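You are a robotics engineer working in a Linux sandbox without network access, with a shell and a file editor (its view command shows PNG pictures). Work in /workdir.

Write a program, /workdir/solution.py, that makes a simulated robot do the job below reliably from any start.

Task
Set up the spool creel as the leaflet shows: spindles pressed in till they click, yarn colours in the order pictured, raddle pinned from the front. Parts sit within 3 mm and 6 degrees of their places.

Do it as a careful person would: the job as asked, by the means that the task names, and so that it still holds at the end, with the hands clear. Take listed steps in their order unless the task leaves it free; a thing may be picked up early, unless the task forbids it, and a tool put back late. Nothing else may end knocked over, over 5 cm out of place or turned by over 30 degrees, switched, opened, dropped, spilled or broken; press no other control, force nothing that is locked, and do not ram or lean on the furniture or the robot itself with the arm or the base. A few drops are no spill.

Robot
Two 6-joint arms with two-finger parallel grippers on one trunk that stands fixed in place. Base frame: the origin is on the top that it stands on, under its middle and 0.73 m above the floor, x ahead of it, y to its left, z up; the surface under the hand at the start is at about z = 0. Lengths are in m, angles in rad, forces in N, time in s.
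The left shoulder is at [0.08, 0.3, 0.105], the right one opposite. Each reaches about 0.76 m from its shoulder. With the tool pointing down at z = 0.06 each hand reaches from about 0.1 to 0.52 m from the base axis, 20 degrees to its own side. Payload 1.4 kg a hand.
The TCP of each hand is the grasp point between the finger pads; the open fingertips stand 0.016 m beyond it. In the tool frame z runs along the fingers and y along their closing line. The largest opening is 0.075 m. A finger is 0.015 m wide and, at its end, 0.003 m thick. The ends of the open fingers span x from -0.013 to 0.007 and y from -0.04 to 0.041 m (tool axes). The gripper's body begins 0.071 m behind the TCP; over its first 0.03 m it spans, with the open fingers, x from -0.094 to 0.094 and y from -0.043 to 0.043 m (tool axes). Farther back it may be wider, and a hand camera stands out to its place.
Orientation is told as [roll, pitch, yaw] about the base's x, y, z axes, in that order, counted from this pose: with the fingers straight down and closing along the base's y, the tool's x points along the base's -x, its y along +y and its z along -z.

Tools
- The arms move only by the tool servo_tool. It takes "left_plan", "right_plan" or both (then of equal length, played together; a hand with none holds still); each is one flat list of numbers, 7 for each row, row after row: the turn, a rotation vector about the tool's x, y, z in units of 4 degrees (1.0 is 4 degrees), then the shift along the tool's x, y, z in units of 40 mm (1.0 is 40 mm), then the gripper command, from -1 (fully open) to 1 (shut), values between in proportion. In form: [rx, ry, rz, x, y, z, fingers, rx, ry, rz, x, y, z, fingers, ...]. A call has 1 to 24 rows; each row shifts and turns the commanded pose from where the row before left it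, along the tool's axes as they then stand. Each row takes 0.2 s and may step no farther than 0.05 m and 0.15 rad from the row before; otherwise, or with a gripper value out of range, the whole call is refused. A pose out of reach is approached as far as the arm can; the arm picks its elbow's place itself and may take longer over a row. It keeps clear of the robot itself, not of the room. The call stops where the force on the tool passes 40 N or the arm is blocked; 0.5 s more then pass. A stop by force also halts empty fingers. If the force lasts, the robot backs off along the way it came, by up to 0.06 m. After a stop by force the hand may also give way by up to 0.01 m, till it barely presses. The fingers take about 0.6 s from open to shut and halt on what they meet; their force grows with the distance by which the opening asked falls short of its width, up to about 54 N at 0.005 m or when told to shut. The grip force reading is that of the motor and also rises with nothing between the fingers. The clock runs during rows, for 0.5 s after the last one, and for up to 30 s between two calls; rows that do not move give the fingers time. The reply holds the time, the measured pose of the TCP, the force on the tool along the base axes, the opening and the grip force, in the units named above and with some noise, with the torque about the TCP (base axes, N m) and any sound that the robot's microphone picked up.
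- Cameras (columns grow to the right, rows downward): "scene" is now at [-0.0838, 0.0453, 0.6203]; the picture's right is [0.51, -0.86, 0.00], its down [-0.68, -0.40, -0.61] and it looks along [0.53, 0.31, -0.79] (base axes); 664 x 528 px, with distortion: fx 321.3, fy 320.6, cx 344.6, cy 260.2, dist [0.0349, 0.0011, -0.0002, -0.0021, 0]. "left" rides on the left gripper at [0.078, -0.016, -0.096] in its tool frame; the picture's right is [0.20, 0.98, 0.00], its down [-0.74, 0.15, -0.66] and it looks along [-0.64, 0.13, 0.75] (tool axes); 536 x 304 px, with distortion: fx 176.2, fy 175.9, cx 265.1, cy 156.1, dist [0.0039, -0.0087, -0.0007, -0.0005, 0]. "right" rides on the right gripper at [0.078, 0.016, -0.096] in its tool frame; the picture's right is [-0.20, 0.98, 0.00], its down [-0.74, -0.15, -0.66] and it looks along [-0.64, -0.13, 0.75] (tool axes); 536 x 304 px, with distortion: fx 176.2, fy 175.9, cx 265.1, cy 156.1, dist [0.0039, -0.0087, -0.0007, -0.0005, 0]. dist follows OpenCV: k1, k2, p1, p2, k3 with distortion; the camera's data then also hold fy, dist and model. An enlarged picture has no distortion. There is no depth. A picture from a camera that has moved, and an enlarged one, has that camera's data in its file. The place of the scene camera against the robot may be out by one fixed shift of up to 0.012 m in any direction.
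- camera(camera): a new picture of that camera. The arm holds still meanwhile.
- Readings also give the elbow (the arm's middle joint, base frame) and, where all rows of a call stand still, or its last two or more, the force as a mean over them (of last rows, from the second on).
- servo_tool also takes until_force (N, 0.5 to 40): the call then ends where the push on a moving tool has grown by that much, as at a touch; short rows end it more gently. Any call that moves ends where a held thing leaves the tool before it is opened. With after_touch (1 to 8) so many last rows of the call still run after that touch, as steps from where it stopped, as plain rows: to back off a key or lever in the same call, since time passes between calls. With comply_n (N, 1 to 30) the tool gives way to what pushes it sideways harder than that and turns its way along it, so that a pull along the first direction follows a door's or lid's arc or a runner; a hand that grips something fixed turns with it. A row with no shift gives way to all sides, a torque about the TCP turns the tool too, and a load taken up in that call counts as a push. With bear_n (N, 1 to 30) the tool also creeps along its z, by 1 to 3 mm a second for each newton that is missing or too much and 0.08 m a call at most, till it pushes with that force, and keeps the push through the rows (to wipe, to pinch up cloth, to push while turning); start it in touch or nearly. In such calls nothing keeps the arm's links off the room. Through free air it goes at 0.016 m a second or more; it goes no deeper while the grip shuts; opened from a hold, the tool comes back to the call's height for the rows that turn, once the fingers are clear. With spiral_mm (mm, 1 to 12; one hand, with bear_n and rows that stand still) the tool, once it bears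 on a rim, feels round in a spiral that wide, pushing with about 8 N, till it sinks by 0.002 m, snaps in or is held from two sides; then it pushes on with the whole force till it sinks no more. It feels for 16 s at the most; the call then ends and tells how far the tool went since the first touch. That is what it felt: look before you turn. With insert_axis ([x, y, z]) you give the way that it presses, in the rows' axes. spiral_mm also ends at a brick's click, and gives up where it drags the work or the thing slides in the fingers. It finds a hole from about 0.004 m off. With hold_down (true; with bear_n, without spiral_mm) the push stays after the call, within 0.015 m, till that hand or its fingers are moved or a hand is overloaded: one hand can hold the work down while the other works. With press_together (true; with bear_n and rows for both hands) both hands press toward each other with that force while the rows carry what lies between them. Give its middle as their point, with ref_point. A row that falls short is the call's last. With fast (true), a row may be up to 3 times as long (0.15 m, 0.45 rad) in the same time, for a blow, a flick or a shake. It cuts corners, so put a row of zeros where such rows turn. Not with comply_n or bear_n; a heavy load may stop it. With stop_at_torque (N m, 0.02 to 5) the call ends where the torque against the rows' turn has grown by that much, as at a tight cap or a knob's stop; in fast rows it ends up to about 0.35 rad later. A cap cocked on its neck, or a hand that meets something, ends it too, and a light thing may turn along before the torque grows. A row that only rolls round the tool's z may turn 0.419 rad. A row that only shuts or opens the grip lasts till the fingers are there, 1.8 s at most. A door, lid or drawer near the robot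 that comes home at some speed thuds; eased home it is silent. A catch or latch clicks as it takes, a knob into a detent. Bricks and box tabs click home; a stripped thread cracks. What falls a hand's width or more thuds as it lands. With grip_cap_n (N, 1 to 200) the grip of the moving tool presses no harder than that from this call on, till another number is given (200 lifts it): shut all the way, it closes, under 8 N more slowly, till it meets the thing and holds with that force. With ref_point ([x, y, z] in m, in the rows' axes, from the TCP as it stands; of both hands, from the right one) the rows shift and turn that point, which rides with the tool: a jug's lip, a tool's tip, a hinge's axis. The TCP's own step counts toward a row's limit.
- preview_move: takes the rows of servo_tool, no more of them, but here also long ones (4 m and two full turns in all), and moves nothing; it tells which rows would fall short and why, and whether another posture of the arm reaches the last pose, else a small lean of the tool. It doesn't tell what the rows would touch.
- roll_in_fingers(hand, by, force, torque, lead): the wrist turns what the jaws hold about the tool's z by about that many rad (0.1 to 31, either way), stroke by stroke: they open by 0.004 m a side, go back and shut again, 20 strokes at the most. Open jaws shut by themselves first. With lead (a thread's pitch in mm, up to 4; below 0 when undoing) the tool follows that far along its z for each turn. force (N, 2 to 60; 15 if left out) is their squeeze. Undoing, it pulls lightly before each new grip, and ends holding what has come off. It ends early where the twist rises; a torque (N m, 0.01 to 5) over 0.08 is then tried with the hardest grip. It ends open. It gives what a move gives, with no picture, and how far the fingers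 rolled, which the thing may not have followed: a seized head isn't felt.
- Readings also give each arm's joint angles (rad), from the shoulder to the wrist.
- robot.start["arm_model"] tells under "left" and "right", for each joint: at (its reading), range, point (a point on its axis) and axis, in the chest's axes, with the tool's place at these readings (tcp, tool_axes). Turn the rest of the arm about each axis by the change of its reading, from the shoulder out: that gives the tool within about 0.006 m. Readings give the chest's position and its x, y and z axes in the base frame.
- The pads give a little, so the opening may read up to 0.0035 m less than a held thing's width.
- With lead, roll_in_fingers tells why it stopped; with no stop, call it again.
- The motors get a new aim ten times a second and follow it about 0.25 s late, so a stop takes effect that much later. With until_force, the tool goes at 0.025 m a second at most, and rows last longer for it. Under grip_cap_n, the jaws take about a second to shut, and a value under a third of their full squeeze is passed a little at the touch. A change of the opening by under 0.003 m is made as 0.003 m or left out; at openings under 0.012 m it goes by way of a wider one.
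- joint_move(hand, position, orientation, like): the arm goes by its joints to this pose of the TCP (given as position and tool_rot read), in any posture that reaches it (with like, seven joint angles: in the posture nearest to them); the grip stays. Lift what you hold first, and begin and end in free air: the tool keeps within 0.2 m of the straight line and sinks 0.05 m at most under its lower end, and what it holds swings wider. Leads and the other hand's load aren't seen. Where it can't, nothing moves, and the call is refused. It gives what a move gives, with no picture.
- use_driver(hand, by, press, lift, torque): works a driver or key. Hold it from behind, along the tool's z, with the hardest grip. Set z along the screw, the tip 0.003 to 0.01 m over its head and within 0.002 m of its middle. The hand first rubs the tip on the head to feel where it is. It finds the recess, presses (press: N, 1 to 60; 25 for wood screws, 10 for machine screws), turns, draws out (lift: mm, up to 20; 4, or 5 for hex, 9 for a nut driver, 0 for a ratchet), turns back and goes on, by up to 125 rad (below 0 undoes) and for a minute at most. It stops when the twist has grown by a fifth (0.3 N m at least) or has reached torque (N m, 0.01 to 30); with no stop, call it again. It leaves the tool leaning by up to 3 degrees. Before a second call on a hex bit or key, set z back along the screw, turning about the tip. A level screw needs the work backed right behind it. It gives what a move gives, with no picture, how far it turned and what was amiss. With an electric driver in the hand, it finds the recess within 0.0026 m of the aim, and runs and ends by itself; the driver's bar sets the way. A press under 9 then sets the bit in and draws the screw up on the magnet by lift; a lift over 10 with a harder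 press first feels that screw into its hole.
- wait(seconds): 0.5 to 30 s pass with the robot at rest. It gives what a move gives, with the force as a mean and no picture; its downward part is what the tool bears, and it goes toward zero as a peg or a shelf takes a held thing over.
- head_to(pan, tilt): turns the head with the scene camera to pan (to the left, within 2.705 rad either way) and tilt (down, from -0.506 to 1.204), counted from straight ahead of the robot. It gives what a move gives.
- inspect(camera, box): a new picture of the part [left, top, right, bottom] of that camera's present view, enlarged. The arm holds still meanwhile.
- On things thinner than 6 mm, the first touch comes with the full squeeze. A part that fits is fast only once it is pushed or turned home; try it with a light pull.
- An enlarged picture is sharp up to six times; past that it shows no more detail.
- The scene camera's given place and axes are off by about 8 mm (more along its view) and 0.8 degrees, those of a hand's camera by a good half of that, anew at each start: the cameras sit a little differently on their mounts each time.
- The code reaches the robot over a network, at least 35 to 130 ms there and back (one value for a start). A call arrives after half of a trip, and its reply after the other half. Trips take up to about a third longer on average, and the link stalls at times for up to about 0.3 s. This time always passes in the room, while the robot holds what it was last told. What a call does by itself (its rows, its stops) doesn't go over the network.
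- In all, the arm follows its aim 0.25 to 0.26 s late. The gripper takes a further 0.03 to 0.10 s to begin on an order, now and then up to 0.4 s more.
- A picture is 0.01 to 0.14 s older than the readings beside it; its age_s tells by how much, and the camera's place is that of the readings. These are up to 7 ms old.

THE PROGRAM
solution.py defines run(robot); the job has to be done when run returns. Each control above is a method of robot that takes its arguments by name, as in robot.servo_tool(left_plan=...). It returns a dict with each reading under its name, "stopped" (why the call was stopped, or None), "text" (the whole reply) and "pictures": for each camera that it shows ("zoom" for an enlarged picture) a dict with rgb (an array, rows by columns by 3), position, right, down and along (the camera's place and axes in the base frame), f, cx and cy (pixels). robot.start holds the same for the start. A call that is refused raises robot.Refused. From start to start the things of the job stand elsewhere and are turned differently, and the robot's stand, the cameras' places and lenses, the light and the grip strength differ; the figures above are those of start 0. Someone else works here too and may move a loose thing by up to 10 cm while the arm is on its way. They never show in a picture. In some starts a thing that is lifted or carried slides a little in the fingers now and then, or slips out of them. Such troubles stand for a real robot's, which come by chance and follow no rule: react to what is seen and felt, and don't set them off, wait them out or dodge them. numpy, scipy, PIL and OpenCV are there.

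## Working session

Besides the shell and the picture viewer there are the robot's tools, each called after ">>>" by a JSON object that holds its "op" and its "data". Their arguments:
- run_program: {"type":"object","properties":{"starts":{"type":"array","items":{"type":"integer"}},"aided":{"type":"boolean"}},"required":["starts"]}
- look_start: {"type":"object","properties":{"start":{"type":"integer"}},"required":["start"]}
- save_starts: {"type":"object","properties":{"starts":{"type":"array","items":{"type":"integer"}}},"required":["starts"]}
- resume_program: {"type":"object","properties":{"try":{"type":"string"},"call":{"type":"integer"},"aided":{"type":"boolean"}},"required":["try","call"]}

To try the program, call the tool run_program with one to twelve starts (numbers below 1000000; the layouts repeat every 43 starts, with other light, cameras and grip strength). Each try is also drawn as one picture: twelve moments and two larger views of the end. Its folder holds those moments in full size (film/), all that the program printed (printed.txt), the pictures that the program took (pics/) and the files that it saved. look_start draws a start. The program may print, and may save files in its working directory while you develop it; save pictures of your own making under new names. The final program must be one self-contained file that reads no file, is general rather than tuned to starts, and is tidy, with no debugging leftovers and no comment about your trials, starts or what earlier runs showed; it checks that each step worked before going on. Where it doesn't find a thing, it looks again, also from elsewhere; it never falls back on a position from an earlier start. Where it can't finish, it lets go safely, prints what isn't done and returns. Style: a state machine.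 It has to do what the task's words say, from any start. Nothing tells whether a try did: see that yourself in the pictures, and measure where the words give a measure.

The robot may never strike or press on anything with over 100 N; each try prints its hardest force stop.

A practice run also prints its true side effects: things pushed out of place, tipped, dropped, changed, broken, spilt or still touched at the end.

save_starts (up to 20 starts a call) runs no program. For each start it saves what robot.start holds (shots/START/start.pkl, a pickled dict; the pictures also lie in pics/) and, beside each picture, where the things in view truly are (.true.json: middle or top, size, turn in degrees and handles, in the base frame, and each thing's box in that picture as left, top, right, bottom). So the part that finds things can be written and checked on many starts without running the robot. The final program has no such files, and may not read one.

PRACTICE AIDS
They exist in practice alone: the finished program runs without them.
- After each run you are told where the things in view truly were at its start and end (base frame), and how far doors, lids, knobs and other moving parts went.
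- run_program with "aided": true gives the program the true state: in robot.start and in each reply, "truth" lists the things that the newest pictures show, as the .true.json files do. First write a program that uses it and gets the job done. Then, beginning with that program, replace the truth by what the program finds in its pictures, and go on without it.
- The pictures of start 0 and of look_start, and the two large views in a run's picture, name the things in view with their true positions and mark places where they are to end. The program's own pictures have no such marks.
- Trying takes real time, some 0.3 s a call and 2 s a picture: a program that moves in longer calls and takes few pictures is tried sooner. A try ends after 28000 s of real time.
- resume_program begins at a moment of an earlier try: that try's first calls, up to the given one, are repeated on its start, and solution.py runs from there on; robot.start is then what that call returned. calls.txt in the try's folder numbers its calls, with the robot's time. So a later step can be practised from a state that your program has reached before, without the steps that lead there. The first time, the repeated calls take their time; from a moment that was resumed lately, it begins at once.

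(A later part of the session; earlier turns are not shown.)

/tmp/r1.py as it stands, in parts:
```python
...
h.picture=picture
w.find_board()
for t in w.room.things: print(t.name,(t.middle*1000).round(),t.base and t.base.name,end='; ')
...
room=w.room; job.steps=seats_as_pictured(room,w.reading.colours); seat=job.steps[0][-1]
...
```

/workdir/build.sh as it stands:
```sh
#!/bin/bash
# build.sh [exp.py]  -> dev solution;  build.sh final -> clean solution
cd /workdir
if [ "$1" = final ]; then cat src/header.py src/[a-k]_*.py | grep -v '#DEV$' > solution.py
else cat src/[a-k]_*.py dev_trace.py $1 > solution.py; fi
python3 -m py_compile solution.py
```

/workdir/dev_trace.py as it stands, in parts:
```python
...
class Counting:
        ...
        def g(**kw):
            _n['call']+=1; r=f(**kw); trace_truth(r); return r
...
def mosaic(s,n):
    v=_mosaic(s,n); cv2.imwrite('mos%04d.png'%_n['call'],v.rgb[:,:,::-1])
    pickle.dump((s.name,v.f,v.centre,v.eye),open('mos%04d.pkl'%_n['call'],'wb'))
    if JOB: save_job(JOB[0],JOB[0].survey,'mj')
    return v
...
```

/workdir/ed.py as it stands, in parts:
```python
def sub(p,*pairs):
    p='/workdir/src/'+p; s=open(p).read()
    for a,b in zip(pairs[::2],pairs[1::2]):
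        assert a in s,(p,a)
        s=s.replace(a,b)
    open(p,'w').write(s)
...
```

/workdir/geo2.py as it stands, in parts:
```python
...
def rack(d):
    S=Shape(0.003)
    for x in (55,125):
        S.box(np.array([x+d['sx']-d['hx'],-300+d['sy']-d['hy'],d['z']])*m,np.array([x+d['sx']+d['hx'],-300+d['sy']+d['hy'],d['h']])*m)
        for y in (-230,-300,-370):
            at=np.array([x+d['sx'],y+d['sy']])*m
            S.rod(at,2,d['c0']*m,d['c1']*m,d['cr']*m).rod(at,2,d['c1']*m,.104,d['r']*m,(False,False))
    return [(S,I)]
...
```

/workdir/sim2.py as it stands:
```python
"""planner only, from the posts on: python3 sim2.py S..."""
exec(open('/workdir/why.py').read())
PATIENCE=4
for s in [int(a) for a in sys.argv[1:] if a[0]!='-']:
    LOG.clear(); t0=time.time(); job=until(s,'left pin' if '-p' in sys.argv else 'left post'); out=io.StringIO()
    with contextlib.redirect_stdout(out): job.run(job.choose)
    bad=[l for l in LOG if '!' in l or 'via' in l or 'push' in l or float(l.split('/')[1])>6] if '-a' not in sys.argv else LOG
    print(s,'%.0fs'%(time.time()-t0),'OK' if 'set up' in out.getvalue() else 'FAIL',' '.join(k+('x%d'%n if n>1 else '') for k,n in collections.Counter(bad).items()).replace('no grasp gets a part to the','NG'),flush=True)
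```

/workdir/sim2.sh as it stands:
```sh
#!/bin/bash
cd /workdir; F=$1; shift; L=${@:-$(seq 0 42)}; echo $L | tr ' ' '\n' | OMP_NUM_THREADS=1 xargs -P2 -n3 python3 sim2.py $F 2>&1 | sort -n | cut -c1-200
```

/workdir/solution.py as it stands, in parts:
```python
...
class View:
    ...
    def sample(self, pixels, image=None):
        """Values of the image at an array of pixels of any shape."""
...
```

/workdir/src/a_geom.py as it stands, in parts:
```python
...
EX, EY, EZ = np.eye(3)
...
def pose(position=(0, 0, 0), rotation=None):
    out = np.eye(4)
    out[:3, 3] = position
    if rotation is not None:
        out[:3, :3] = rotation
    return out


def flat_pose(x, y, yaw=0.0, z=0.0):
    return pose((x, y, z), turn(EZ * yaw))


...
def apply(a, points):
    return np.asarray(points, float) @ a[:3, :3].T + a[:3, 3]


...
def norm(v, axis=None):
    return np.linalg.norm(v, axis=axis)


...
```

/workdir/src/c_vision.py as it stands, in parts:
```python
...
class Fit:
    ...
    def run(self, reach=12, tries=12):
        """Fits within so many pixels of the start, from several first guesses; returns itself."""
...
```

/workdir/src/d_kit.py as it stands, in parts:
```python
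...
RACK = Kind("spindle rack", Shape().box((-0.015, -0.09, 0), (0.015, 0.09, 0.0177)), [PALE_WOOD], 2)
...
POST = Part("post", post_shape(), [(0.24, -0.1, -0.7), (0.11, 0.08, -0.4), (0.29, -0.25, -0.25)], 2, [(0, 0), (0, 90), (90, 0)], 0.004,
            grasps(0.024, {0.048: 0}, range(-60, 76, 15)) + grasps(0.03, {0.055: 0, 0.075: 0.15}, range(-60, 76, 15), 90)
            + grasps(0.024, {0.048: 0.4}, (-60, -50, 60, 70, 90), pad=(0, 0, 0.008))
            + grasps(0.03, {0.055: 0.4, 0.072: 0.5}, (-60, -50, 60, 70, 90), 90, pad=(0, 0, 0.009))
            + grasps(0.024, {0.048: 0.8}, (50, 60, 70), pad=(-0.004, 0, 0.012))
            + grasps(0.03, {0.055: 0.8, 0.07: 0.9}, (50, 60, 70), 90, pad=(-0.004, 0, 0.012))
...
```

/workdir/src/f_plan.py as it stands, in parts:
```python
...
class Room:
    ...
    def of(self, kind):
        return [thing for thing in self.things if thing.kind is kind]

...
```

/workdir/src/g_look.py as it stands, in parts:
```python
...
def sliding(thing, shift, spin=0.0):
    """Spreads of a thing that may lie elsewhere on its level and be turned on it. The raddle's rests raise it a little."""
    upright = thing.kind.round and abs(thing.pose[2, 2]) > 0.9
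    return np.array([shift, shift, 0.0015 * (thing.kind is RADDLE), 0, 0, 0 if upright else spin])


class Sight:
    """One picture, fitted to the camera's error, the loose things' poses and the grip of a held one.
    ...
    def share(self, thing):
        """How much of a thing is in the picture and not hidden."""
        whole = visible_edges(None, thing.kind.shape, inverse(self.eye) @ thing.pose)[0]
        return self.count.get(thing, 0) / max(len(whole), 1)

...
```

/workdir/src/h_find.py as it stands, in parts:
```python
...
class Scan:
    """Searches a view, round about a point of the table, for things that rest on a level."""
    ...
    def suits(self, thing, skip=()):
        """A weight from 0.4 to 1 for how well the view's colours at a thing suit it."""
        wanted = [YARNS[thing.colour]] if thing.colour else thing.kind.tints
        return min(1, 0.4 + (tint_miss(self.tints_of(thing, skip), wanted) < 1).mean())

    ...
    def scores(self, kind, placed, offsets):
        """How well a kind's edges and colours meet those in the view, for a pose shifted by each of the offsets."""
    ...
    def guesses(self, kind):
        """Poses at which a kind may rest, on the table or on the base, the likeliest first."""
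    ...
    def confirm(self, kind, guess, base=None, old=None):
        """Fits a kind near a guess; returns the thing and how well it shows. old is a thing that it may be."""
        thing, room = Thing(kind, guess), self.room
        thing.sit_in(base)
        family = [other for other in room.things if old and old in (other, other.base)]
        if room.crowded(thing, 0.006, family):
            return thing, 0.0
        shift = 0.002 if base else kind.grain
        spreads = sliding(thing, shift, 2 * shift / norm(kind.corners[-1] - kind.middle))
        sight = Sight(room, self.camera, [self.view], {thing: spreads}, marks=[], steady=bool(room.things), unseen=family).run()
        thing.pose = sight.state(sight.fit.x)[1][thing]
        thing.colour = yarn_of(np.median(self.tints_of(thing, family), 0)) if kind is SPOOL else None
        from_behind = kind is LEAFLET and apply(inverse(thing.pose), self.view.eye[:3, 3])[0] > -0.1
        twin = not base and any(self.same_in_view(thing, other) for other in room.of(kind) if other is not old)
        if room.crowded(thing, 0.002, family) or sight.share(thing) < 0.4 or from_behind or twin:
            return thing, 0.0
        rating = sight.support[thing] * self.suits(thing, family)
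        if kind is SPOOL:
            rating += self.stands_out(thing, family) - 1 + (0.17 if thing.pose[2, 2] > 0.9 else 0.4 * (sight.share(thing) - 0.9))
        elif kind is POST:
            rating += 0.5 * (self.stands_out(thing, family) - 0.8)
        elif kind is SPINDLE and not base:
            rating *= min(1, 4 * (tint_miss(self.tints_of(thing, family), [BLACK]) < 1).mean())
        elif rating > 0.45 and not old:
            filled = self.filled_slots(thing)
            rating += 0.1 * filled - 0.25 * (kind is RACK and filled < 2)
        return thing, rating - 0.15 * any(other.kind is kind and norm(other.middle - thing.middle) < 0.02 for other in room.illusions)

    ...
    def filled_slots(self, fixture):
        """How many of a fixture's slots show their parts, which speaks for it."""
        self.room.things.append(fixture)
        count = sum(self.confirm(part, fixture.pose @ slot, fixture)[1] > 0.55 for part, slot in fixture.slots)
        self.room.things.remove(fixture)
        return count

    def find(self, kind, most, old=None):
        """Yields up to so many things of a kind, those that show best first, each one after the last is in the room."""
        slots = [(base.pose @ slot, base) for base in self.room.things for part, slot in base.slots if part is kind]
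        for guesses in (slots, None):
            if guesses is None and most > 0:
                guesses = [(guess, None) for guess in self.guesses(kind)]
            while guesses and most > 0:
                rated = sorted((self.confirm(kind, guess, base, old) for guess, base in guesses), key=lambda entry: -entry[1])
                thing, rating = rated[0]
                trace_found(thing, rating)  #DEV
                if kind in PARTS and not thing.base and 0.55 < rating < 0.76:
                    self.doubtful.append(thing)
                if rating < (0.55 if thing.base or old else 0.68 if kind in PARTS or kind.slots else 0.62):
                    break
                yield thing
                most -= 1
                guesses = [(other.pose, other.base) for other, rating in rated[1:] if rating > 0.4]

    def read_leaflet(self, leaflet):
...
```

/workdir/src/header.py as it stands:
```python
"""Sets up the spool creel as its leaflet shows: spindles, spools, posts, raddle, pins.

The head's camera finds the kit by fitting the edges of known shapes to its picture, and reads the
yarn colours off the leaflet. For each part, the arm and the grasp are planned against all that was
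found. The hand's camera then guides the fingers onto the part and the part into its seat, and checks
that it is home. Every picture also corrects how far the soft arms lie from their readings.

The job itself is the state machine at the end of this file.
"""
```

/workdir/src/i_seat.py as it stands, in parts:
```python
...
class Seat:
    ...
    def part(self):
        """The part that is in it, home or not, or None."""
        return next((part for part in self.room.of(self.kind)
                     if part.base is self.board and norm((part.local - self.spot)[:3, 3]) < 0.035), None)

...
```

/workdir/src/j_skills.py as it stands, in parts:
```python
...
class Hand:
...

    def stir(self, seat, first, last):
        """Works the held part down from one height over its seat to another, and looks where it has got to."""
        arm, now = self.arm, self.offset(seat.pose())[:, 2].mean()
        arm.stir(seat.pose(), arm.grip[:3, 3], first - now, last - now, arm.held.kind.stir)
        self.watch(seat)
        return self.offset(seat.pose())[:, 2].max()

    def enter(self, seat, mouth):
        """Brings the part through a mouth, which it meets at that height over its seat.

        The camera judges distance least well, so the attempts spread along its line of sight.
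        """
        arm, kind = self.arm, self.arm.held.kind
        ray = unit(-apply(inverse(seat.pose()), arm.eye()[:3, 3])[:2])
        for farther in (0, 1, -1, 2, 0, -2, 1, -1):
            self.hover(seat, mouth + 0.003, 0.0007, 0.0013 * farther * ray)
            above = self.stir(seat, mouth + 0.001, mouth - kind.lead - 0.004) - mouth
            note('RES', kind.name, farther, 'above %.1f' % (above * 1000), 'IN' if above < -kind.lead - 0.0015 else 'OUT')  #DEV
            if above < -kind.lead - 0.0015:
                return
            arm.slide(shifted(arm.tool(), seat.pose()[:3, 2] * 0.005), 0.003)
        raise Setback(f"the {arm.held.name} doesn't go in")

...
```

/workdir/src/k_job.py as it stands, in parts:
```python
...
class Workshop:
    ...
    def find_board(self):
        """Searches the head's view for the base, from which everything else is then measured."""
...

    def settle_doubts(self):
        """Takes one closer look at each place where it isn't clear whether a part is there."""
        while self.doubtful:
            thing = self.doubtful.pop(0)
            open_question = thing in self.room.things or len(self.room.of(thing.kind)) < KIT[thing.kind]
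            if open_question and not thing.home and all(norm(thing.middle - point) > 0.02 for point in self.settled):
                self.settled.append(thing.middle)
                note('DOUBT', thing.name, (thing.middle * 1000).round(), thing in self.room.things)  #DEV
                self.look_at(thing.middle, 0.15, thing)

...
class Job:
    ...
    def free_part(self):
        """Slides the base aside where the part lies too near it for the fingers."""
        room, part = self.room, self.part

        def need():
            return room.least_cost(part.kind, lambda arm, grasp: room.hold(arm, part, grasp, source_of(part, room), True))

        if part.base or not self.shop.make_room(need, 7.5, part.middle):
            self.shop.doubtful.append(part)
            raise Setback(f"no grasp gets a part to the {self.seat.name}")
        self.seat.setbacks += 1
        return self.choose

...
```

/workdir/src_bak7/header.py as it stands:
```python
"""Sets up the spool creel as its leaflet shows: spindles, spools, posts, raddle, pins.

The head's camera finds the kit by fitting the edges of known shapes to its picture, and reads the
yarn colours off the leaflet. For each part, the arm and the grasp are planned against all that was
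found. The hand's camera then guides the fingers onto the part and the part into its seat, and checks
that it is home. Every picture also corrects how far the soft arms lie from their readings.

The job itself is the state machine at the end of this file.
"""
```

```bash
cd /workdir; python3 - <<'E'
s=open('/tmp/r1.py').read()
s=s[:s.index('w.find_board()')]+'''
V=h.mosaic(3); h.mosaic=lambda n: V
_find=Scan.find
def find(self,kind,most,old=None):
    if kind is RACK:
        G=self.guesses(kind); print([((apply(g,kind.middle)*1000).round()[:2].tolist(),round(float(self.scores(kind,g,np.zeros((1,3)))[0]),2)) for g in G if norm(g[:2,3]-(.367,.051))<.06])
        p=flat_pose(.367,.051,0); print('score',self.scores(kind,p,np.zeros((1,3))),[round(float(self.scores(kind,g,np.zeros((1,3)))[0]),2) for g in G[::4]])
        t,r=self.confirm(kind,p); print('true',t.middle,r,self.suits(t),self.filled_slots(t))
        sight=Sight(self.room,self.camera,[self.view],{t:sliding(t,.005,.05)},marks=[],steady=True).run(); print(sight.support,sight.share(t))
        raise SystemExit
    return _find(self,kind,most,old)
Scan.find=find
w.find_board()
'''
open('/tmp/r2.py','w').write(s)
E
timeout 200 python3 /tmp/r2.py 2>&1 | tail -4 | cut -c1-600
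```

```text
[]
score [0.23] [0.39, 0.3, 0.28, 0.19, 0.27, 0.17, 0.26, 0.26, 0.25, 0.25]
true [0.37 0.05 0.01] 0.9979284213214228 0.7928571428571429 3
{<__main__.Thing object at 0x7fd10a28b5d0>: 0.8811036970988313} 0.7347826086956522
```

```bash
cd /workdir; cat > /tmp/e6.py <<'E'
from ed import *
sub('h_find.py',
"""                guesses = [(guess, None) for guess in self.guesses(kind)]
""","""                guesses = [(guess, None) for guess in self.guesses(kind)] + self.beside(kind)
""",
"""                guesses = [(other.pose, other.base) for other, rating in rated[1:] if rating > 0.4]
""","""                guesses = [(other.pose, other.base) for other, rating in rated[1:] if rating > 0.4] + self.beside(kind)

    def beside(self, kind):
        \"\"\"Further guesses for a rack, which may be half hidden: alongside a known one.\"\"\"
        shifts = np.outer((1, -1), np.arange(0.04, 0.105, 0.01)).ravel() if kind is RACK else ()
        return [(rack.pose @ pose(EX * shift), None) for rack in self.room.of(RACK) for shift in shifts]
""",
"0.15 * any(other.kind is kind","0.15 * sum(other.kind is kind")
sub('k_job.py',
"""            if open_question and not thing.home and all(norm(thing.middle - point) > 0.02 for point in self.settled):
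""","""            if open_question and not thing.home and not self.looked_into(thing):
""",
"""    def settle_doubts(self):""","""    def looked_into(self, thing):
        return any(norm(thing.middle - point) < 0.02 for point in self.settled)

    def distrust(self, part):
        \"\"\"Has a part that no grasp gets at looked at more closely; after that, a loose one counts as an illusion.\"\"\"
        if part.base or not self.looked_into(part):
            self.doubtful.append(part)
        else:
            self.room.things.remove(part)
            self.room.illusions += [part] * 3

    def settle_doubts(self):""",
"self.shop.doubtful.append(part)","self.shop.distrust(part)")
sub('j_skills.py',
"""    def stir(self, seat, first, last):
        \"\"\"Works the held part down from one height over its seat to another, and looks where it has got to.\"\"\"
""","""    def stir(self, seat, first, last, wider=0):
        \"\"\"Works the held part down from one height over its seat to another, and looks where it has got to.\"\"\"
""",
"arm.held.kind.stir)","arm.held.kind.stir + wider)",
"""        The camera judges distance least well, so the attempts spread along its line of sight.
""","""        The camera judges distance least well, so the attempts spread along its line of sight.
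        A post's square foot binds in the taper when it is a little askew; it is then twisted on in.
""",
"""            above = self.stir(seat, mouth + 0.001, mouth - kind.lead - 0.004) - mouth
""","""            above = self.stir(seat, mouth + 0.001, mouth - kind.lead - 0.004) - mouth
            if kind is POST and -kind.lead - 0.0015 <= above < -0.0008:
                above = self.stir(seat, mouth + above - 0.002, mouth - kind.lead - 0.008, np.array([0.001, 0.001, 0.05])) - mouth
""")
E
PYTHONPATH=. python3 /tmp/e6.py; grep -n "def steer" -A26 src/e_robot.py; grep -n "def play" -A26 src/e_robot.py; ./build.sh;  timeout 200 python3 /tmp/r1.py 2>&1 | grep "spindle" | grep "FOUND\|found" | cut -c1-200 | tail -22; for d in runs/05[012]_*; do grep -h "RES post" $d/out.txt | awk '{printf "%s%s ", $7, ($8=="IN"?"|":"")}'; done; echo
```

```text
247:    def steer(self, point, steps, shifts, **options):
248-        """Takes a point of the tool through small steps and shifts from where it is.
249-
250-        The wrist is soft and sticks, so it takes part in the steps alone; the three stiff joints make the shifts.
251-        """
252-        levers = self.levers(point)
253-        path = self.q + np.linalg.solve(levers.T, np.transpose(steps)).T
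254-        path[:, :3] += np.linalg.solve(levers[:3, :3].T, np.transpose(shifts)).T
255-        return self.play(self.led(path), comply_n=30, **options)
256-
257-    def stir(self, frame, point, first, last, widths):
258-        """Lowers a point of the tool along a frame's z, circling lightly so that what it leads finds its way in.
259-
260-        The heights first and last are counted from where it is; widths are two shifts and a turn.
261-        """
262-        shares = np.minimum(np.arange(1, 25) / 20, 1)
263-        angles, swell = 2 * np.pi * 3 * shares, np.sqrt(np.sin(np.pi * shares).clip(0))
264-        heights = first + (last + 0.002 - first) * shares - np.r_[np.zeros(20), 0.001, 0.002, 0.002, 0.002]
265-        steps = np.hstack([np.outer(values, frame[:3, 2]) for values in (heights, widths[2] * swell * np.sin(1.6 * angles))])
266-        shifts = (widths[:2] * swell[:, None] * np.c_[np.cos(angles), np.sin(angles)]) @ frame[:3, :2].T
267-        self.steer(point, steps, shifts, free=False)
268-
269-    def settle(self, goal, point=(0, 0, 0), within=0.0007, lean=0.015, calls=5, **options):
270-        """Brings the tool to a pose, judged at one of its points."""
271-        for left in range(calls, 0, -1):
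272-            miss = gap(self.tool() @ pose(point), goal @ pose(point))
273-            askew = norm(miss[3:]) > lean and left > calls / 2
178:    def play(self, path, opening=None, free=True, **options):
179-        """Aims the joints along a path and returns the reply. free tells that the hand touches nothing."""
180-        self.asked = self.asked if opening is None else float(np.clip(opening, 0, WIDEST))
181-        if joint_room(np.array(path)).min() < -0.04:
182-            raise Setback("the hand can't reach that far")
183-        for first in range(0, len(path), 24):
184-            rows, last = [], tool_pose(self.aim)
185-            for aim in tool_pose(path[first:first + 24]):
186-                step = inverse(last) @ aim
187-                spin = turn_vector(step[:3, :3])
188-                scale = min(1, 0.149 / max(norm(spin), 1e-9), 0.0495 / max(norm(step[:3, 3]), 1e-9))
189-                rows += [*(scale * spin / (4 * DEG)), *(scale * step[:3, 3] / 0.04), 1 - 2 * self.asked / WIDEST]
190-                last = last @ pose(scale * step[:3, 3], turn(scale * spin))
191-            reply = self.robot.servo_tool(**{self.name + "_plan": [float(v) for v in rows]}, **options)
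192-            self.take(reply)
193-            self.clicked |= "snap" in reply["text"] or "click" in reply["text"]
194-            self.aim = self.q if reply["stopped"] else joints_for(last)
195-            trace_call(self, path, options, reply)  #DEV
196-            if reply["stopped"]:
197-                break
198-        if free:
199-            self.aim = (self.aim + self.q + np.clip(self.aim - self.q, -self.STICKING, self.STICKING)) / 2
200-        else:
201-            self.covariance[self.PLAY, self.PLAY] += np.diag(self.PLAY_SPREAD ** 2)
202-        if self.held:
203-            self.held.pose = self.tool() @ self.grip
204-        return reply
FOUND spindle rack 1.10 [437.  51.   9.] yaw 0  
FOUND spindle rack 1.00 [367.  51.   9.] yaw 0  
FOUND spindle 0.90 [438. -19.  57.] yaw 0  in spindle rack
FOUND spindle 0.88 [367. 121.  57.] yaw 0  in spindle rack
FOUND spindle 0.87 [437. 121.  57.] yaw 0  in spindle rack
FOUND spindle 0.86 [368.  51.  57.] yaw 0  in spindle rack
FOUND spindle 0.89 [437.  51.  57.] yaw 0  in spindle rack
FOUND spindle 0.81 [368. -19.  57.] yaw 0  in spindle rack
-6.1| -6.0| -6.8| -4.3| -4.0| -6.0| -5.5| -6.8| -5.9| 0.7 -8.7| -6.3| -6.2| -6.3| -5.5| -0.8 -5.7| -6.4| -0.3 -7.1| -6.0| -6.3| -4.2| -7.0| -6.2| -2.5 -1.1 -2.0 -1.6 -0.0 -1.6 -0.0 -1.7 -0.9 -1.2 0.1 -6.5| -5.6| -5.9| -6.3| -3.3 -2.3 -1.3 -0.3 -1.5 0.3 -1.3 0.2 -5.8| -4.4| -6.4| -5.9| -8.0| -5.6| -6.0| -5.1| -6.7| -5.4| -7.8| -4.9| -6.7| -6.4| -5.9| 0.2 -0.3 -5.9| -0.8 -7.0| 0.3 0.4 -6.0| -5.9| -7.7| -5.5| -6.3| 
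```

```bash
cd /workdir; cat build.sh; ls; ls src; diff <(./build.sh final >/dev/null 2>&1; cat solution.py) final_v1.py
```

```text
#!/bin/bash
# build.sh [exp.py]  -> dev solution;  build.sh final -> clean solution
cd /workdir
if [ "$1" = final ]; then cat src/header.py src/[a-k]_*.py | grep -v '#DEV$' > solution.py
else cat src/[a-k]_*.py dev_trace.py $1 > solution.py; fi
python3 -m py_compile solution.py
__pycache__
an4.py
an8.py
an9.py
build.sh
bundle.pkl
cal0.pkl
cal0.py
cal1.py
cal2.py
ck.py
dev0.py
dev1.py
dev_trace.py
ed.py
exp1.py
exp10.py
exp11.py
exp12.py
exp13.py
exp14.py
exp15.py
exp2.py
exp3.py
exp4.py
exp5.py
exp6.py
exp7.py
exp8.py
exp9.py
exp_common.py
fake.py
final_v1.py
geo0.py
geo1.py
geo2.py
geo3.py
geo4.py
geo5.py
geo6.py
kin.py
leaf0.pkl
leaf1.pkl
lg.sh
o1.py
o2.py
o3.py
o4.py
o7.py
pics
rg.sh
runs
sh.py
shots
sim.py
sim2.py
sim2.sh
simall.sh
sm.py
solution.py
src
src_bak1
src_bak2
src_bak3
src_bak4
src_bak5
src_bak6
src_bak7
start0
stub.py
t_bundle.py
t_cal.py
t_cs.py
t_cs2.py
t_cs3.py
t_ekf.py
t_find.py
t_leaf.py
t_mast.py
t_mast2.py
t_mem.py
t_mos.py
t_pin.py
t_plan.py
t_self.py
t_self2.py
t_self3.py
t_self4.py
t_self5.py
t_self6.py
t_survey.py
t_tint.py
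tools.py
view
views.pkl
why.py
a_geom.py
b_body.py
c_vision.py
d_kit.py
e_robot.py
f_plan.py
g_look.py
h_find.py
header.py
i_seat.py
j_skills.py
k_job.py
1603c1603
<         return thing, rating - 0.15 * sum(other.kind is kind and norm(other.middle - thing.middle) < 0.02 for other in room.illusions)
---
>         return thing, rating - 0.15 * any(other.kind is kind and norm(other.middle - thing.middle) < 0.02 for other in room.illusions)
1622c1622
<                 guesses = [(guess, None) for guess in self.guesses(kind)] + self.beside(kind)
---
>                 guesses = [(guess, None) for guess in self.guesses(kind)]
1632,1637c1632
<                 guesses = [(other.pose, other.base) for other, rating in rated[1:] if rating > 0.4] + self.beside(kind)
< 
<     def beside(self, kind):
<         """Further guesses for a rack, which may be half hidden: alongside a known one."""
<         shifts = np.outer((1, -1), np.arange(0.04, 0.105, 0.01)).ravel() if kind is RACK else ()
<         return [(rack.pose @ pose(EX * shift), None) for rack in self.room.of(RACK) for shift in shifts]
---
>                 guesses = [(other.pose, other.base) for other, rating in rated[1:] if rating > 0.4]
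2019c2014
<     def stir(self, seat, first, last, wider=0):
---
>     def stir(self, seat, first, last):
2022c2017
<         arm.stir(seat.pose(), arm.grip[:3, 3], first - now, last - now, arm.held.kind.stir + wider)
---
>         arm.stir(seat.pose(), arm.grip[:3, 3], first - now, last - now, arm.held.kind.stir)
2030d2024
<         A post's square foot binds in the taper when it is a little askew; it is then twisted on in.
2037,2038d2030
<             if kind is POST and -kind.lead - 0.0015 <= above < -0.0008:
<                 above = self.stir(seat, mouth + above - 0.002, mouth - kind.lead - 0.008, np.array([0.001, 0.001, 0.05])) - mouth
2321,2331d2312
<     def looked_into(self, thing):
<         return any(norm(thing.middle - point) < 0.02 for point in self.settled)
< 
<     def distrust(self, part):
<         """Has a part that no grasp gets at looked at more closely; after that, a loose one counts as an illusion."""
<         if part.base or not self.looked_into(part):
<             self.doubtful.append(part)
<         else:
<             self.room.things.remove(part)
<             self.room.illusions += [part] * 3
< 
2337c2318
<             if open_question and not thing.home and not self.looked_into(thing):
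---
>             if open_question and not thing.home and all(norm(thing.middle - point) > 0.02 for point in self.settled):
2507c2488
<             self.shop.distrust(part)
---
>             self.shop.doubtful.append(part)
```

```bash
cd /workdir; ./build.sh; timeout 240 ./sim2.sh -x 0 14 2>&1 | tail -20; ./build.sh final; grep -n "note(\|trace_\|DEV" solution.py; python3 -c "exec(open('solution.py').read()); print('ok')"; sed -n 2005,2075p solution.py; python3 -c "import random; print(random.sample(range(1000,100000),5))"
```

```text
0 10s OK 
14 8s OK 
ok
        """Holds the part at a height over its seat, by sight."""
        arm, part = self.arm, self.arm.held
        for _ in range(4):
            arm.settle(seat.pose() @ pose((*aside, height)) @ inverse(arm.grip), arm.grip[:3, 3], within,
                       0.005 if len(part.kind.feet) > 1 else 0.015, 4)
            self.watch(seat)
            if norm(self.offset(seat.pose())[:, :2] - aside, 1).max() < 1.5 * within:
                return

    def watch(self, seat):
        part = self.arm.held
        close = apply(part.pose, part.kind.corners.clip((-0.02, -0.08, 0), (0.02, 0.08, 0.03)))
        self.check_grip(np.vstack([close, apply(seat.pose(), [EZ * part.kind.mouths[0]])]), seat.loose(), seat.board)

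    def stir(self, seat, first, last, wider=0):
        """Works the held part down from one height over its seat to another, and looks where it has got to."""
        arm, now = self.arm, self.offset(seat.pose())[:, 2].mean()
        arm.stir(seat.pose(), arm.grip[:3, 3], first - now, last - now, arm.held.kind.stir + wider)
        self.watch(seat)
        return self.offset(seat.pose())[:, 2].max()

    def enter(self, seat, mouth):
        """Brings the part through a mouth, which it meets at that height over its seat.

        The camera judges distance least well, so the attempts spread along its line of sight.
        A post's square foot binds in the taper when it is a little askew; it is then twisted on in.
        """
        arm, kind = self.arm, self.arm.held.kind
        ray = unit(-apply(inverse(seat.pose()), arm.eye()[:3, 3])[:2])
        for farther in (0, 1, -1, 2, 0, -2, 1, -1):
            self.hover(seat, mouth + 0.003, 0.0007, 0.0013 * farther * ray)
            above = self.stir(seat, mouth + 0.001, mouth - kind.lead - 0.004) - mouth
            if kind is POST and -kind.lead - 0.0015 <= above < -0.0008:
                above = self.stir(seat, mouth + above - 0.002, mouth - kind.lead - 0.008, np.array([0.001, 0.001, 0.05])) - mouth
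            if above < -kind.lead - 0.0015:
                return
            arm.slide(shifted(arm.tool(), seat.pose()[:3, 2] * 0.005), 0.003)
        raise Setback(f"the {arm.held.name} doesn't go in")

    def insert(self, seat, stop):
        """From above its seat, puts the held part in and presses it on to the stop where it is let go."""
        arm, kind = self.arm, self.arm.held.kind
        self.watch(seat)
        arm.clicked = False
        for mouth in kind.mouths:
            self.enter(seat, mouth)
        if kind.pushes:
            return self.work_in(seat, stop)
        goal = seat.pose()
        end = shifted(arm.tool(), -goal[:3, 2] * self.offset(goal)[:, 2].mean())
        arm.slide(end, 0.005, free=False)
        if not arm.clicked:
            arm.press(end, arm.grip[:3, 3], -goal[:3, 2], kind.push)
        arm.relax()
        if kind is SPINDLE and arm.clicked:
            return
        self.watch(seat)
        if kind is SPINDLE or self.offset(seat.pose())[:, 2].max() > 0.006:
            raise Setback(f"the {arm.held.name} doesn't go home")

    def work_in(self, seat, stop):
        """Works a part that its hole already guides on toward a stop. It is held lightly, so that it can line up."""
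        self.arm.set_fingers(0, free=False, grip_cap_n=10)
        out, stalls = self.offset(seat.pose())[:, 2].max(), 0
        while out > stop + 0.0015 and stalls < 2:
            self.hover(seat, out, 0.001)
            before, out = out, self.stir(seat, out, max(out - 0.008, stop - 0.002))
            stalls += out > before - 0.003
        self.arm.relax()

    def push_home(self, seat, tool, beyond):
[68294, 29824, 58343, 45385, 12916]
```

>>> {"op": "run_program", "data": {"starts": [68294,29824,58343,45385]}}

```text
start 68294: the program ran to its end; ended at 1053 s after 839 calls; force stops 0; side effects: none; picture: runs/054_start68294/film.png
truly, at the start (base frame, m): blue warp spool middle [0.327, 0.578, 0.034], turned 176.0 degrees; orange warp spool middle [0.129, 0.392, 0.034], turned -117.0 degrees; cream warp spool middle [0.395, 0.637, 0.034], turned -93.0 degrees; green warp spool middle [0.144, 0.554, 0.034], turned -83.0 degrees; yellow warp spool middle [0.288, 0.471, 0.034], turned -90.0 degrees; red warp spool middle [0.459, 0.467, 0.034], turned -176.0 degrees; forked post middle [0.303, -0.031, 0.043], turned -31.0 degrees; forked post middle [0.336, -0.22, 0.043], turned -103.0 degrees; raddle middle [0.458, 0.26, 0.027], turned -90.0 degrees; locking pin middle [0.246, -0.093, 0.028], turned -90.0 degrees; locking pin middle [0.246, -0.147, 0.028], turned -90.0 degrees; spool spindle middle [0.363, 0.03, 0.057], turned -90.0 degrees; spool spindle middle [0.363, -0.04, 0.057], turned -90.0 degrees; spool spindle middle [0.363, -0.11, 0.057], turned -90.0 degrees; spool spindle middle [0.433, 0.03, 0.057], turned -90.0 degrees; spool spindle middle [0.433, -0.04, 0.057], turned -90.0 degrees
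truly, at the end (base frame, m): blue warp spool middle [0.366, 0.385, 0.07], turned 102.0 degrees; orange warp spool middle [0.309, 0.336, 0.07], turned 19.0 degrees; cream warp spool middle [0.367, 0.286, 0.07], turned -107.0 degrees; green warp spool middle [0.308, 0.235, 0.07], turned -173.0 degrees; yellow warp spool middle [0.366, 0.185, 0.07], turned -162.0 degrees; red warp spool middle [0.308, 0.136, 0.07], turned 139.0 degrees; forked post middle [0.246, 0.395, 0.051], turned 90.0 degrees; forked post middle [0.246, 0.125, 0.051], turned -90.0 degrees; raddle middle [0.247, 0.26, 0.085], turned -90.0 degrees; locking pin middle [0.239, 0.395, 0.081], turned -90.0 degrees; locking pin middle [0.239, 0.125, 0.081], turned -89.0 degrees; spool spindle middle [0.366, 0.385, 0.063], turned -30.0 degrees; spool spindle middle [0.308, 0.335, 0.063], turned -61.0 degrees; spool spindle middle [0.308, 0.235, 0.063], turned -75.0 degrees; spool spindle middle [0.366, 0.285, 0.063], turned -60.0 degrees; spool spindle middle [0.366, 0.185, 0.063], turned -30.0 degrees
Setback in 'insert': the spindle doesn't show in the fingers
The creel is set up.

start 29824: the program ran to its end; ended at 1579 s after 1136 calls; force stops 0; side effects: none; picture: runs/054_start29824/film.png
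truly, at the start (base frame, m): blue warp spool middle [0.32, 0.425, 0.034], turned -114.0 degrees; orange warp spool middle [0.19, 0.336, 0.034], turned -61.0 degrees; cream warp spool middle [0.389, 0.418, 0.034], turned -87.0 degrees; green warp spool middle [0.159, 0.44, 0.034], turned -64.0 degrees; yellow warp spool middle [0.279, 0.357, 0.034], turned 83.0 degrees; red warp spool middle [0.411, 0.33, 0.034], turned 31.0 degrees; forked post middle [0.277, -0.351, 0.043], turned -66.0 degrees; forked post middle [0.484, -0.196, 0.043], turned 88.0 degrees; raddle middle [0.43, 0.075, 0.025], turned -91.0 degrees; locking pin middle [0.246, -0.243, 0.028], turned -90.0 degrees; locking pin middle [0.246, -0.297, 0.028], turned -90.0 degrees; spool spindle middle [0.363, -0.12, 0.057], turned -90.0 degrees; spool spindle middle [0.363, -0.19, 0.057], turned -90.0 degrees; spool spindle middle [0.363, -0.26, 0.057], turned -90.0 degrees; spool spindle middle [0.433, -0.12, 0.057], turned -90.0 degrees; spool spindle middle [0.433, -0.19, 0.057], turned -90.0 degrees
truly, at the end (base frame, m): blue warp spool middle [0.366, 0.235, 0.07], turned -146.0 degrees; orange warp spool middle [0.308, 0.186, 0.07], turned -152.0 degrees; cream warp spool middle [0.366, 0.136, 0.07], turned -132.0 degrees; green warp spool middle [0.308, 0.085, 0.07], turned -110.0 degrees; yellow warp spool middle [0.366, 0.036, 0.07], turned 53.0 degrees; red warp spool middle [0.309, -0.016, 0.07], turned -16.0 degrees; forked post middle [0.246, 0.245, 0.051], turned 89.0 degrees; forked post middle [0.246, -0.025, 0.051], turned 90.0 degrees; raddle middle [0.247, 0.111, 0.085], turned -90.0 degrees; locking pin middle [0.239, 0.246, 0.081], turned -91.0 degrees; locking pin middle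 [0.239, -0.025, 0.081], turned -85.0 degrees; spool spindle middle [0.366, 0.235, 0.063], turned -45.0 degrees; spool spindle middle [0.308, 0.185, 0.063], turned -45.0 degrees; spool spindle middle [0.366, 0.135, 0.063], turned -45.0 degrees; spool spindle middle [0.308, 0.085, 0.063], turned -45.0 degrees; spool spindle middle [0.308, -0.015, 0.063], turned -45.0 degrees
Setback in 'reach': there is no room for the fingers at the pin
Setback in 'reach': there is no room for the fingers at the pin
Setback in 'reach': there is no room for the fingers at the pin
Setback in 'free_part': no grasp gets a part to the right pin
Setback in 'reach': there is no room for the fingers at the pin
The creel is set up.

start 58343: the program ran to its end; ended at 219 s after 161 calls; force stops 0; side effects: sc spindle2 is still touched; picture: runs/054_start58343/film.png
truly, at the start (base frame, m): blue warp spool middle [0.324, 0.394, 0.034], turned -89.0 degrees; orange warp spool middle [0.155, 0.217, 0.034], turned -112.0 degrees; cream warp spool middle [0.424, 0.405, 0.034], turned -79.0 degrees; green warp spool middle [0.143, 0.427, 0.034], turned -80.0 degrees; yellow warp spool middle [0.271, 0.299, 0.034], turned 144.0 degrees; red warp spool middle [0.447, 0.295, 0.034], turned -70.0 degrees; forked post middle [0.535, -0.214, 0.043], turned 70.0 degrees; forked post middle [0.184, -0.201, 0.043], turned 30.0 degrees; raddle middle [0.458, 0.06, 0.027], turned -90.0 degrees; locking pin middle [0.246, -0.293, 0.028], turned -90.0 degrees; locking pin middle [0.246, -0.347, 0.028], turned -90.0 degrees; spool spindle middle [0.363, -0.17, 0.057], turned -90.0 degrees; spool spindle middle [0.363, -0.24, 0.057], turned -90.0 degrees; spool spindle middle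 [0.363, -0.31, 0.057], turned -90.0 degrees; spool spindle middle [0.433, -0.17, 0.057], turned -90.0 degrees; spool spindle middle [0.433, -0.24, 0.057], turned -90.0 degrees
truly, at the end (base frame, m): blue warp spool middle [0.324, 0.394, 0.034], turned -89.0 degrees; orange warp spool middle [0.155, 0.217, 0.034], turned -112.0 degrees; cream warp spool middle [0.424, 0.405, 0.034], turned -79.0 degrees; green warp spool middle [0.143, 0.427, 0.034], turned -80.0 degrees; yellow warp spool middle [0.271, 0.299, 0.034], turned 144.0 degrees; red warp spool middle [0.447, 0.295, 0.034], turned -70.0 degrees; forked post middle [0.184, -0.201, 0.043], turned 30.0 degrees; raddle middle [0.458, 0.06, 0.027], turned -90.0 degrees; locking pin middle [0.246, -0.293, 0.028], turned -90.0 degrees; spool spindle middle [0.363, -0.17, 0.057], turned -90.0 degrees; spool spindle middle [0.366, 0.185, 0.063], turned -45.0 degrees; spool spindle middle [0.364, 0.086, 0.078], turned -46.0 degrees; spool spindle middle [0.433, -0.17, 0.057], turned -90.0 degrees; spool spindle middle [0.433, -0.24, 0.057], turned -90.0 degrees; creel base middle [0.308, 0.06, 0.012], turned -90.0 degrees; spool creel leaflet middle [0.613, 0.104, 0.133], turned -88.0 degrees
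Setback in 'insert': the spindle doesn't show in the fingers
Setback in 'recover': the spindle doesn't show in the fingers
Setback in 'recover': the spindle doesn't show in the fingers
Setback in 'recover': the spindle doesn't show in the fingers
Setback in 'recover': the spindle doesn't show in the fingers
Setback in 'recover': the spindle doesn't show in the fingers
Setback in 'recover': the spindle doesn't show in the fingers
Setback in 'recover': the spindle doesn't show in the fingers
Setback in 'recover': the spindle doesn't show in the fingers
Setback in 'give_up': there is no place to put the spindle down
Not done: spindle 3, spindle 5, spindle 2, spindle 4, spindle 6, blue spool, cream spool, yellow spool, orange spool, green spool, red spool, left post, right post, raddle, left pin, right pin

start 45385: the program ran to its end; ended at 1082 s after 881 calls; force stops 0; side effects: none; picture: runs/054_start45385/film.png
truly, at the start (base frame, m): blue warp spool middle [0.327, 0.67, 0.034], turned -171.0 degrees; orange warp spool middle [0.212, 0.611, 0.034], turned -103.0 degrees; cream warp spool middle [0.446, 0.713, 0.034], turned -58.0 degrees; green warp spool middle [0.211, 0.79, 0.034], turned -85.0 degrees; yellow warp spool middle [0.293, 0.574, 0.034], turned -92.0 degrees; red warp spool middle [0.408, 0.635, 0.034], turned -80.0 degrees; forked post middle [0.22, -0.094, 0.043], turned -116.0 degrees; forked post middle [0.428, -0.069, 0.043], turned -71.0 degrees; raddle middle [0.458, 0.36, 0.027], turned -90.0 degrees; locking pin middle [0.246, 0.007, 0.028], turned -90.0 degrees; locking pin middle [0.246, -0.047, 0.028], turned -90.0 degrees; spool spindle middle [0.363, 0.13, 0.057], turned -90.0 degrees; spool spindle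 middle [0.363, 0.06, 0.057], turned -90.0 degrees; spool spindle middle [0.363, -0.01, 0.057], turned -90.0 degrees; spool spindle middle [0.433, 0.13, 0.057], turned -90.0 degrees; spool spindle middle [0.433, 0.06, 0.057], turned -90.0 degrees
truly, at the end (base frame, m): blue warp spool middle [0.366, 0.485, 0.07], turned 174.0 degrees; orange warp spool middle [0.308, 0.435, 0.07], turned -133.0 degrees; cream warp spool middle [0.366, 0.386, 0.07], turned -88.0 degrees; green warp spool middle [0.308, 0.335, 0.07], turned -145.0 degrees; yellow warp spool middle [0.367, 0.285, 0.07], turned -153.0 degrees; red warp spool middle [0.307, 0.235, 0.07], turned -125.0 degrees; forked post middle [0.246, 0.225, 0.051], turned -89.0 degrees; forked post middle [0.246, 0.495, 0.051], turned 90.0 degrees; raddle middle [0.246, 0.359, 0.085], turned -90.0 degrees; locking pin middle [0.24, 0.495, 0.081], turned -90.0 degrees; locking pin middle [0.24, 0.224, 0.081], turned -82.0 degrees; spool spindle middle [0.366, 0.285, 0.063], turned -75.0 degrees; spool spindle middle [0.308, 0.435, 0.063], turned -14.0 degrees; spool spindle middle [0.308, 0.335, 0.063], turned -30.0 degrees; spool spindle middle [0.366, 0.485, 0.063], turned -45.0 degrees; spool spindle middle [0.366, 0.385, 0.063], turned -61.0 degrees
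The creel is set up.
```

```bash
cd /workdir; cp solution.py final_v2.py; ls runs/054_start58343 runs/054_start58343/pics | head -80; cat runs/054_start58343/calls.txt | cut -c1-200 | tail -90
```

```text
runs/054_start58343:
calls.txt
film
film.png
pics
printed.txt
solution.py

runs/054_start58343/pics:
000_left.json
000_left.png
000_right.json
000_right.png
000_scene.json
000_scene.png
012_zoom.json
012_zoom.png
013_zoom.json
013_zoom.png
014_zoom.json
014_zoom.png
015_zoom.json
015_zoom.png
016_zoom.json
016_zoom.png
017_zoom.json
017_zoom.png
018_zoom.json
018_zoom.png
019_zoom.json
019_zoom.png
021_zoom.json
021_zoom.png
022_zoom.json
022_zoom.png
030_zoom.json
030_zoom.png
031_zoom.json
031_zoom.png
032_zoom.json
032_zoom.png
033_zoom.json
033_zoom.png
034_zoom.json
034_zoom.png
035_zoom.json
035_zoom.png
036_zoom.json
036_zoom.png
037_zoom.json
037_zoom.png
038_zoom.json
038_zoom.png
039_zoom.json
039_zoom.png
049_zoom.json
049_zoom.png
050_zoom.json
050_zoom.png
053_zoom.json
053_zoom.png
055_zoom.json
055_zoom.png
058_zoom.json
058_zoom.png
059_zoom.json
059_zoom.png
060_zoom.json
060_zoom.png
061_zoom.json
061_zoom.png
062_zoom.json
062_zoom.png
066_zoom.json
066_zoom.png
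067_zoom.json
067_zoom.png
069_zoom.json
069_zoom.png
070_zoom.json
72 129.9 s inspect
73 130.0 s inspect
74 135.5 s servo_tool
75 135.7 s inspect
76 135.8 s inspect
77 137.1 s servo_tool
78 138.2 s servo_tool
79 139.2 s servo_tool
80 139.4 s inspect
81 139.5 s inspect
82 140.6 s servo_tool
83 141.7 s servo_tool
84 142.7 s servo_tool
85 143.8 s servo_tool
86 143.9 s inspect
87 144.0 s inspect
88 145.2 s servo_tool
89 145.3 s inspect
90 145.4 s inspect
91 150.9 s servo_tool
92 151.1 s inspect
93 151.2 s inspect
94 152.5 s servo_tool
95 153.6 s servo_tool
96 154.6 s servo_tool
97 155.7 s servo_tool
98 156.7 s servo_tool
99 156.8 s inspect
100 156.9 s inspect
101 158.1 s servo_tool
102 159.1 s servo_tool
103 159.2 s inspect
104 159.4 s inspect
105 164.9 s servo_tool
106 165.0 s inspect
107 165.2 s inspect
108 166.7 s servo_tool
109 168.2 s servo_tool
110 169.2 s servo_tool
111 170.2 s servo_tool
112 172.1 s servo_tool
113 174.2 s servo_tool
114 174.3 s inspect
115 174.4 s inspect
116 180.6 s servo_tool
117 182.3 s servo_tool
118 182.4 s inspect
119 182.6 s inspect
120 184.4 s servo_tool
121 185.5 s servo_tool
122 185.6 s inspect
123 185.7 s inspect
124 187.4 s servo_tool
125 188.4 s servo_tool
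126 188.6 s inspect
127 188.7 s inspect
128 190.3 s servo_tool
129 192.2 s servo_tool
130 192.3 s inspect
131 192.5 s inspect
132 194.9 s servo_tool
133 199.6 s servo_tool
134 201.2 s servo_tool
135 201.3 s inspect
136 201.5 s inspect
137 203.0 s servo_tool
138 203.1 s inspect
139 203.3 s inspect
140 205.0 s servo_tool
141 205.1 s inspect
142 205.2 s inspect
143 206.9 s servo_tool
144 207.1 s inspect
145 207.2 s inspect
146 208.9 s servo_tool
147 209.0 s inspect
148 209.2 s inspect
149 210.9 s servo_tool
150 211.0 s inspect
151 211.2 s inspect
152 212.9 s servo_tool
153 213.0 s inspect
154 213.2 s inspect
155 214.8 s servo_tool
156 214.9 s inspect
157 215.1 s inspect
158 216.8 s servo_tool
159 216.9 s inspect
160 217.0 s inspect
161 218.7 s servo_tool
```

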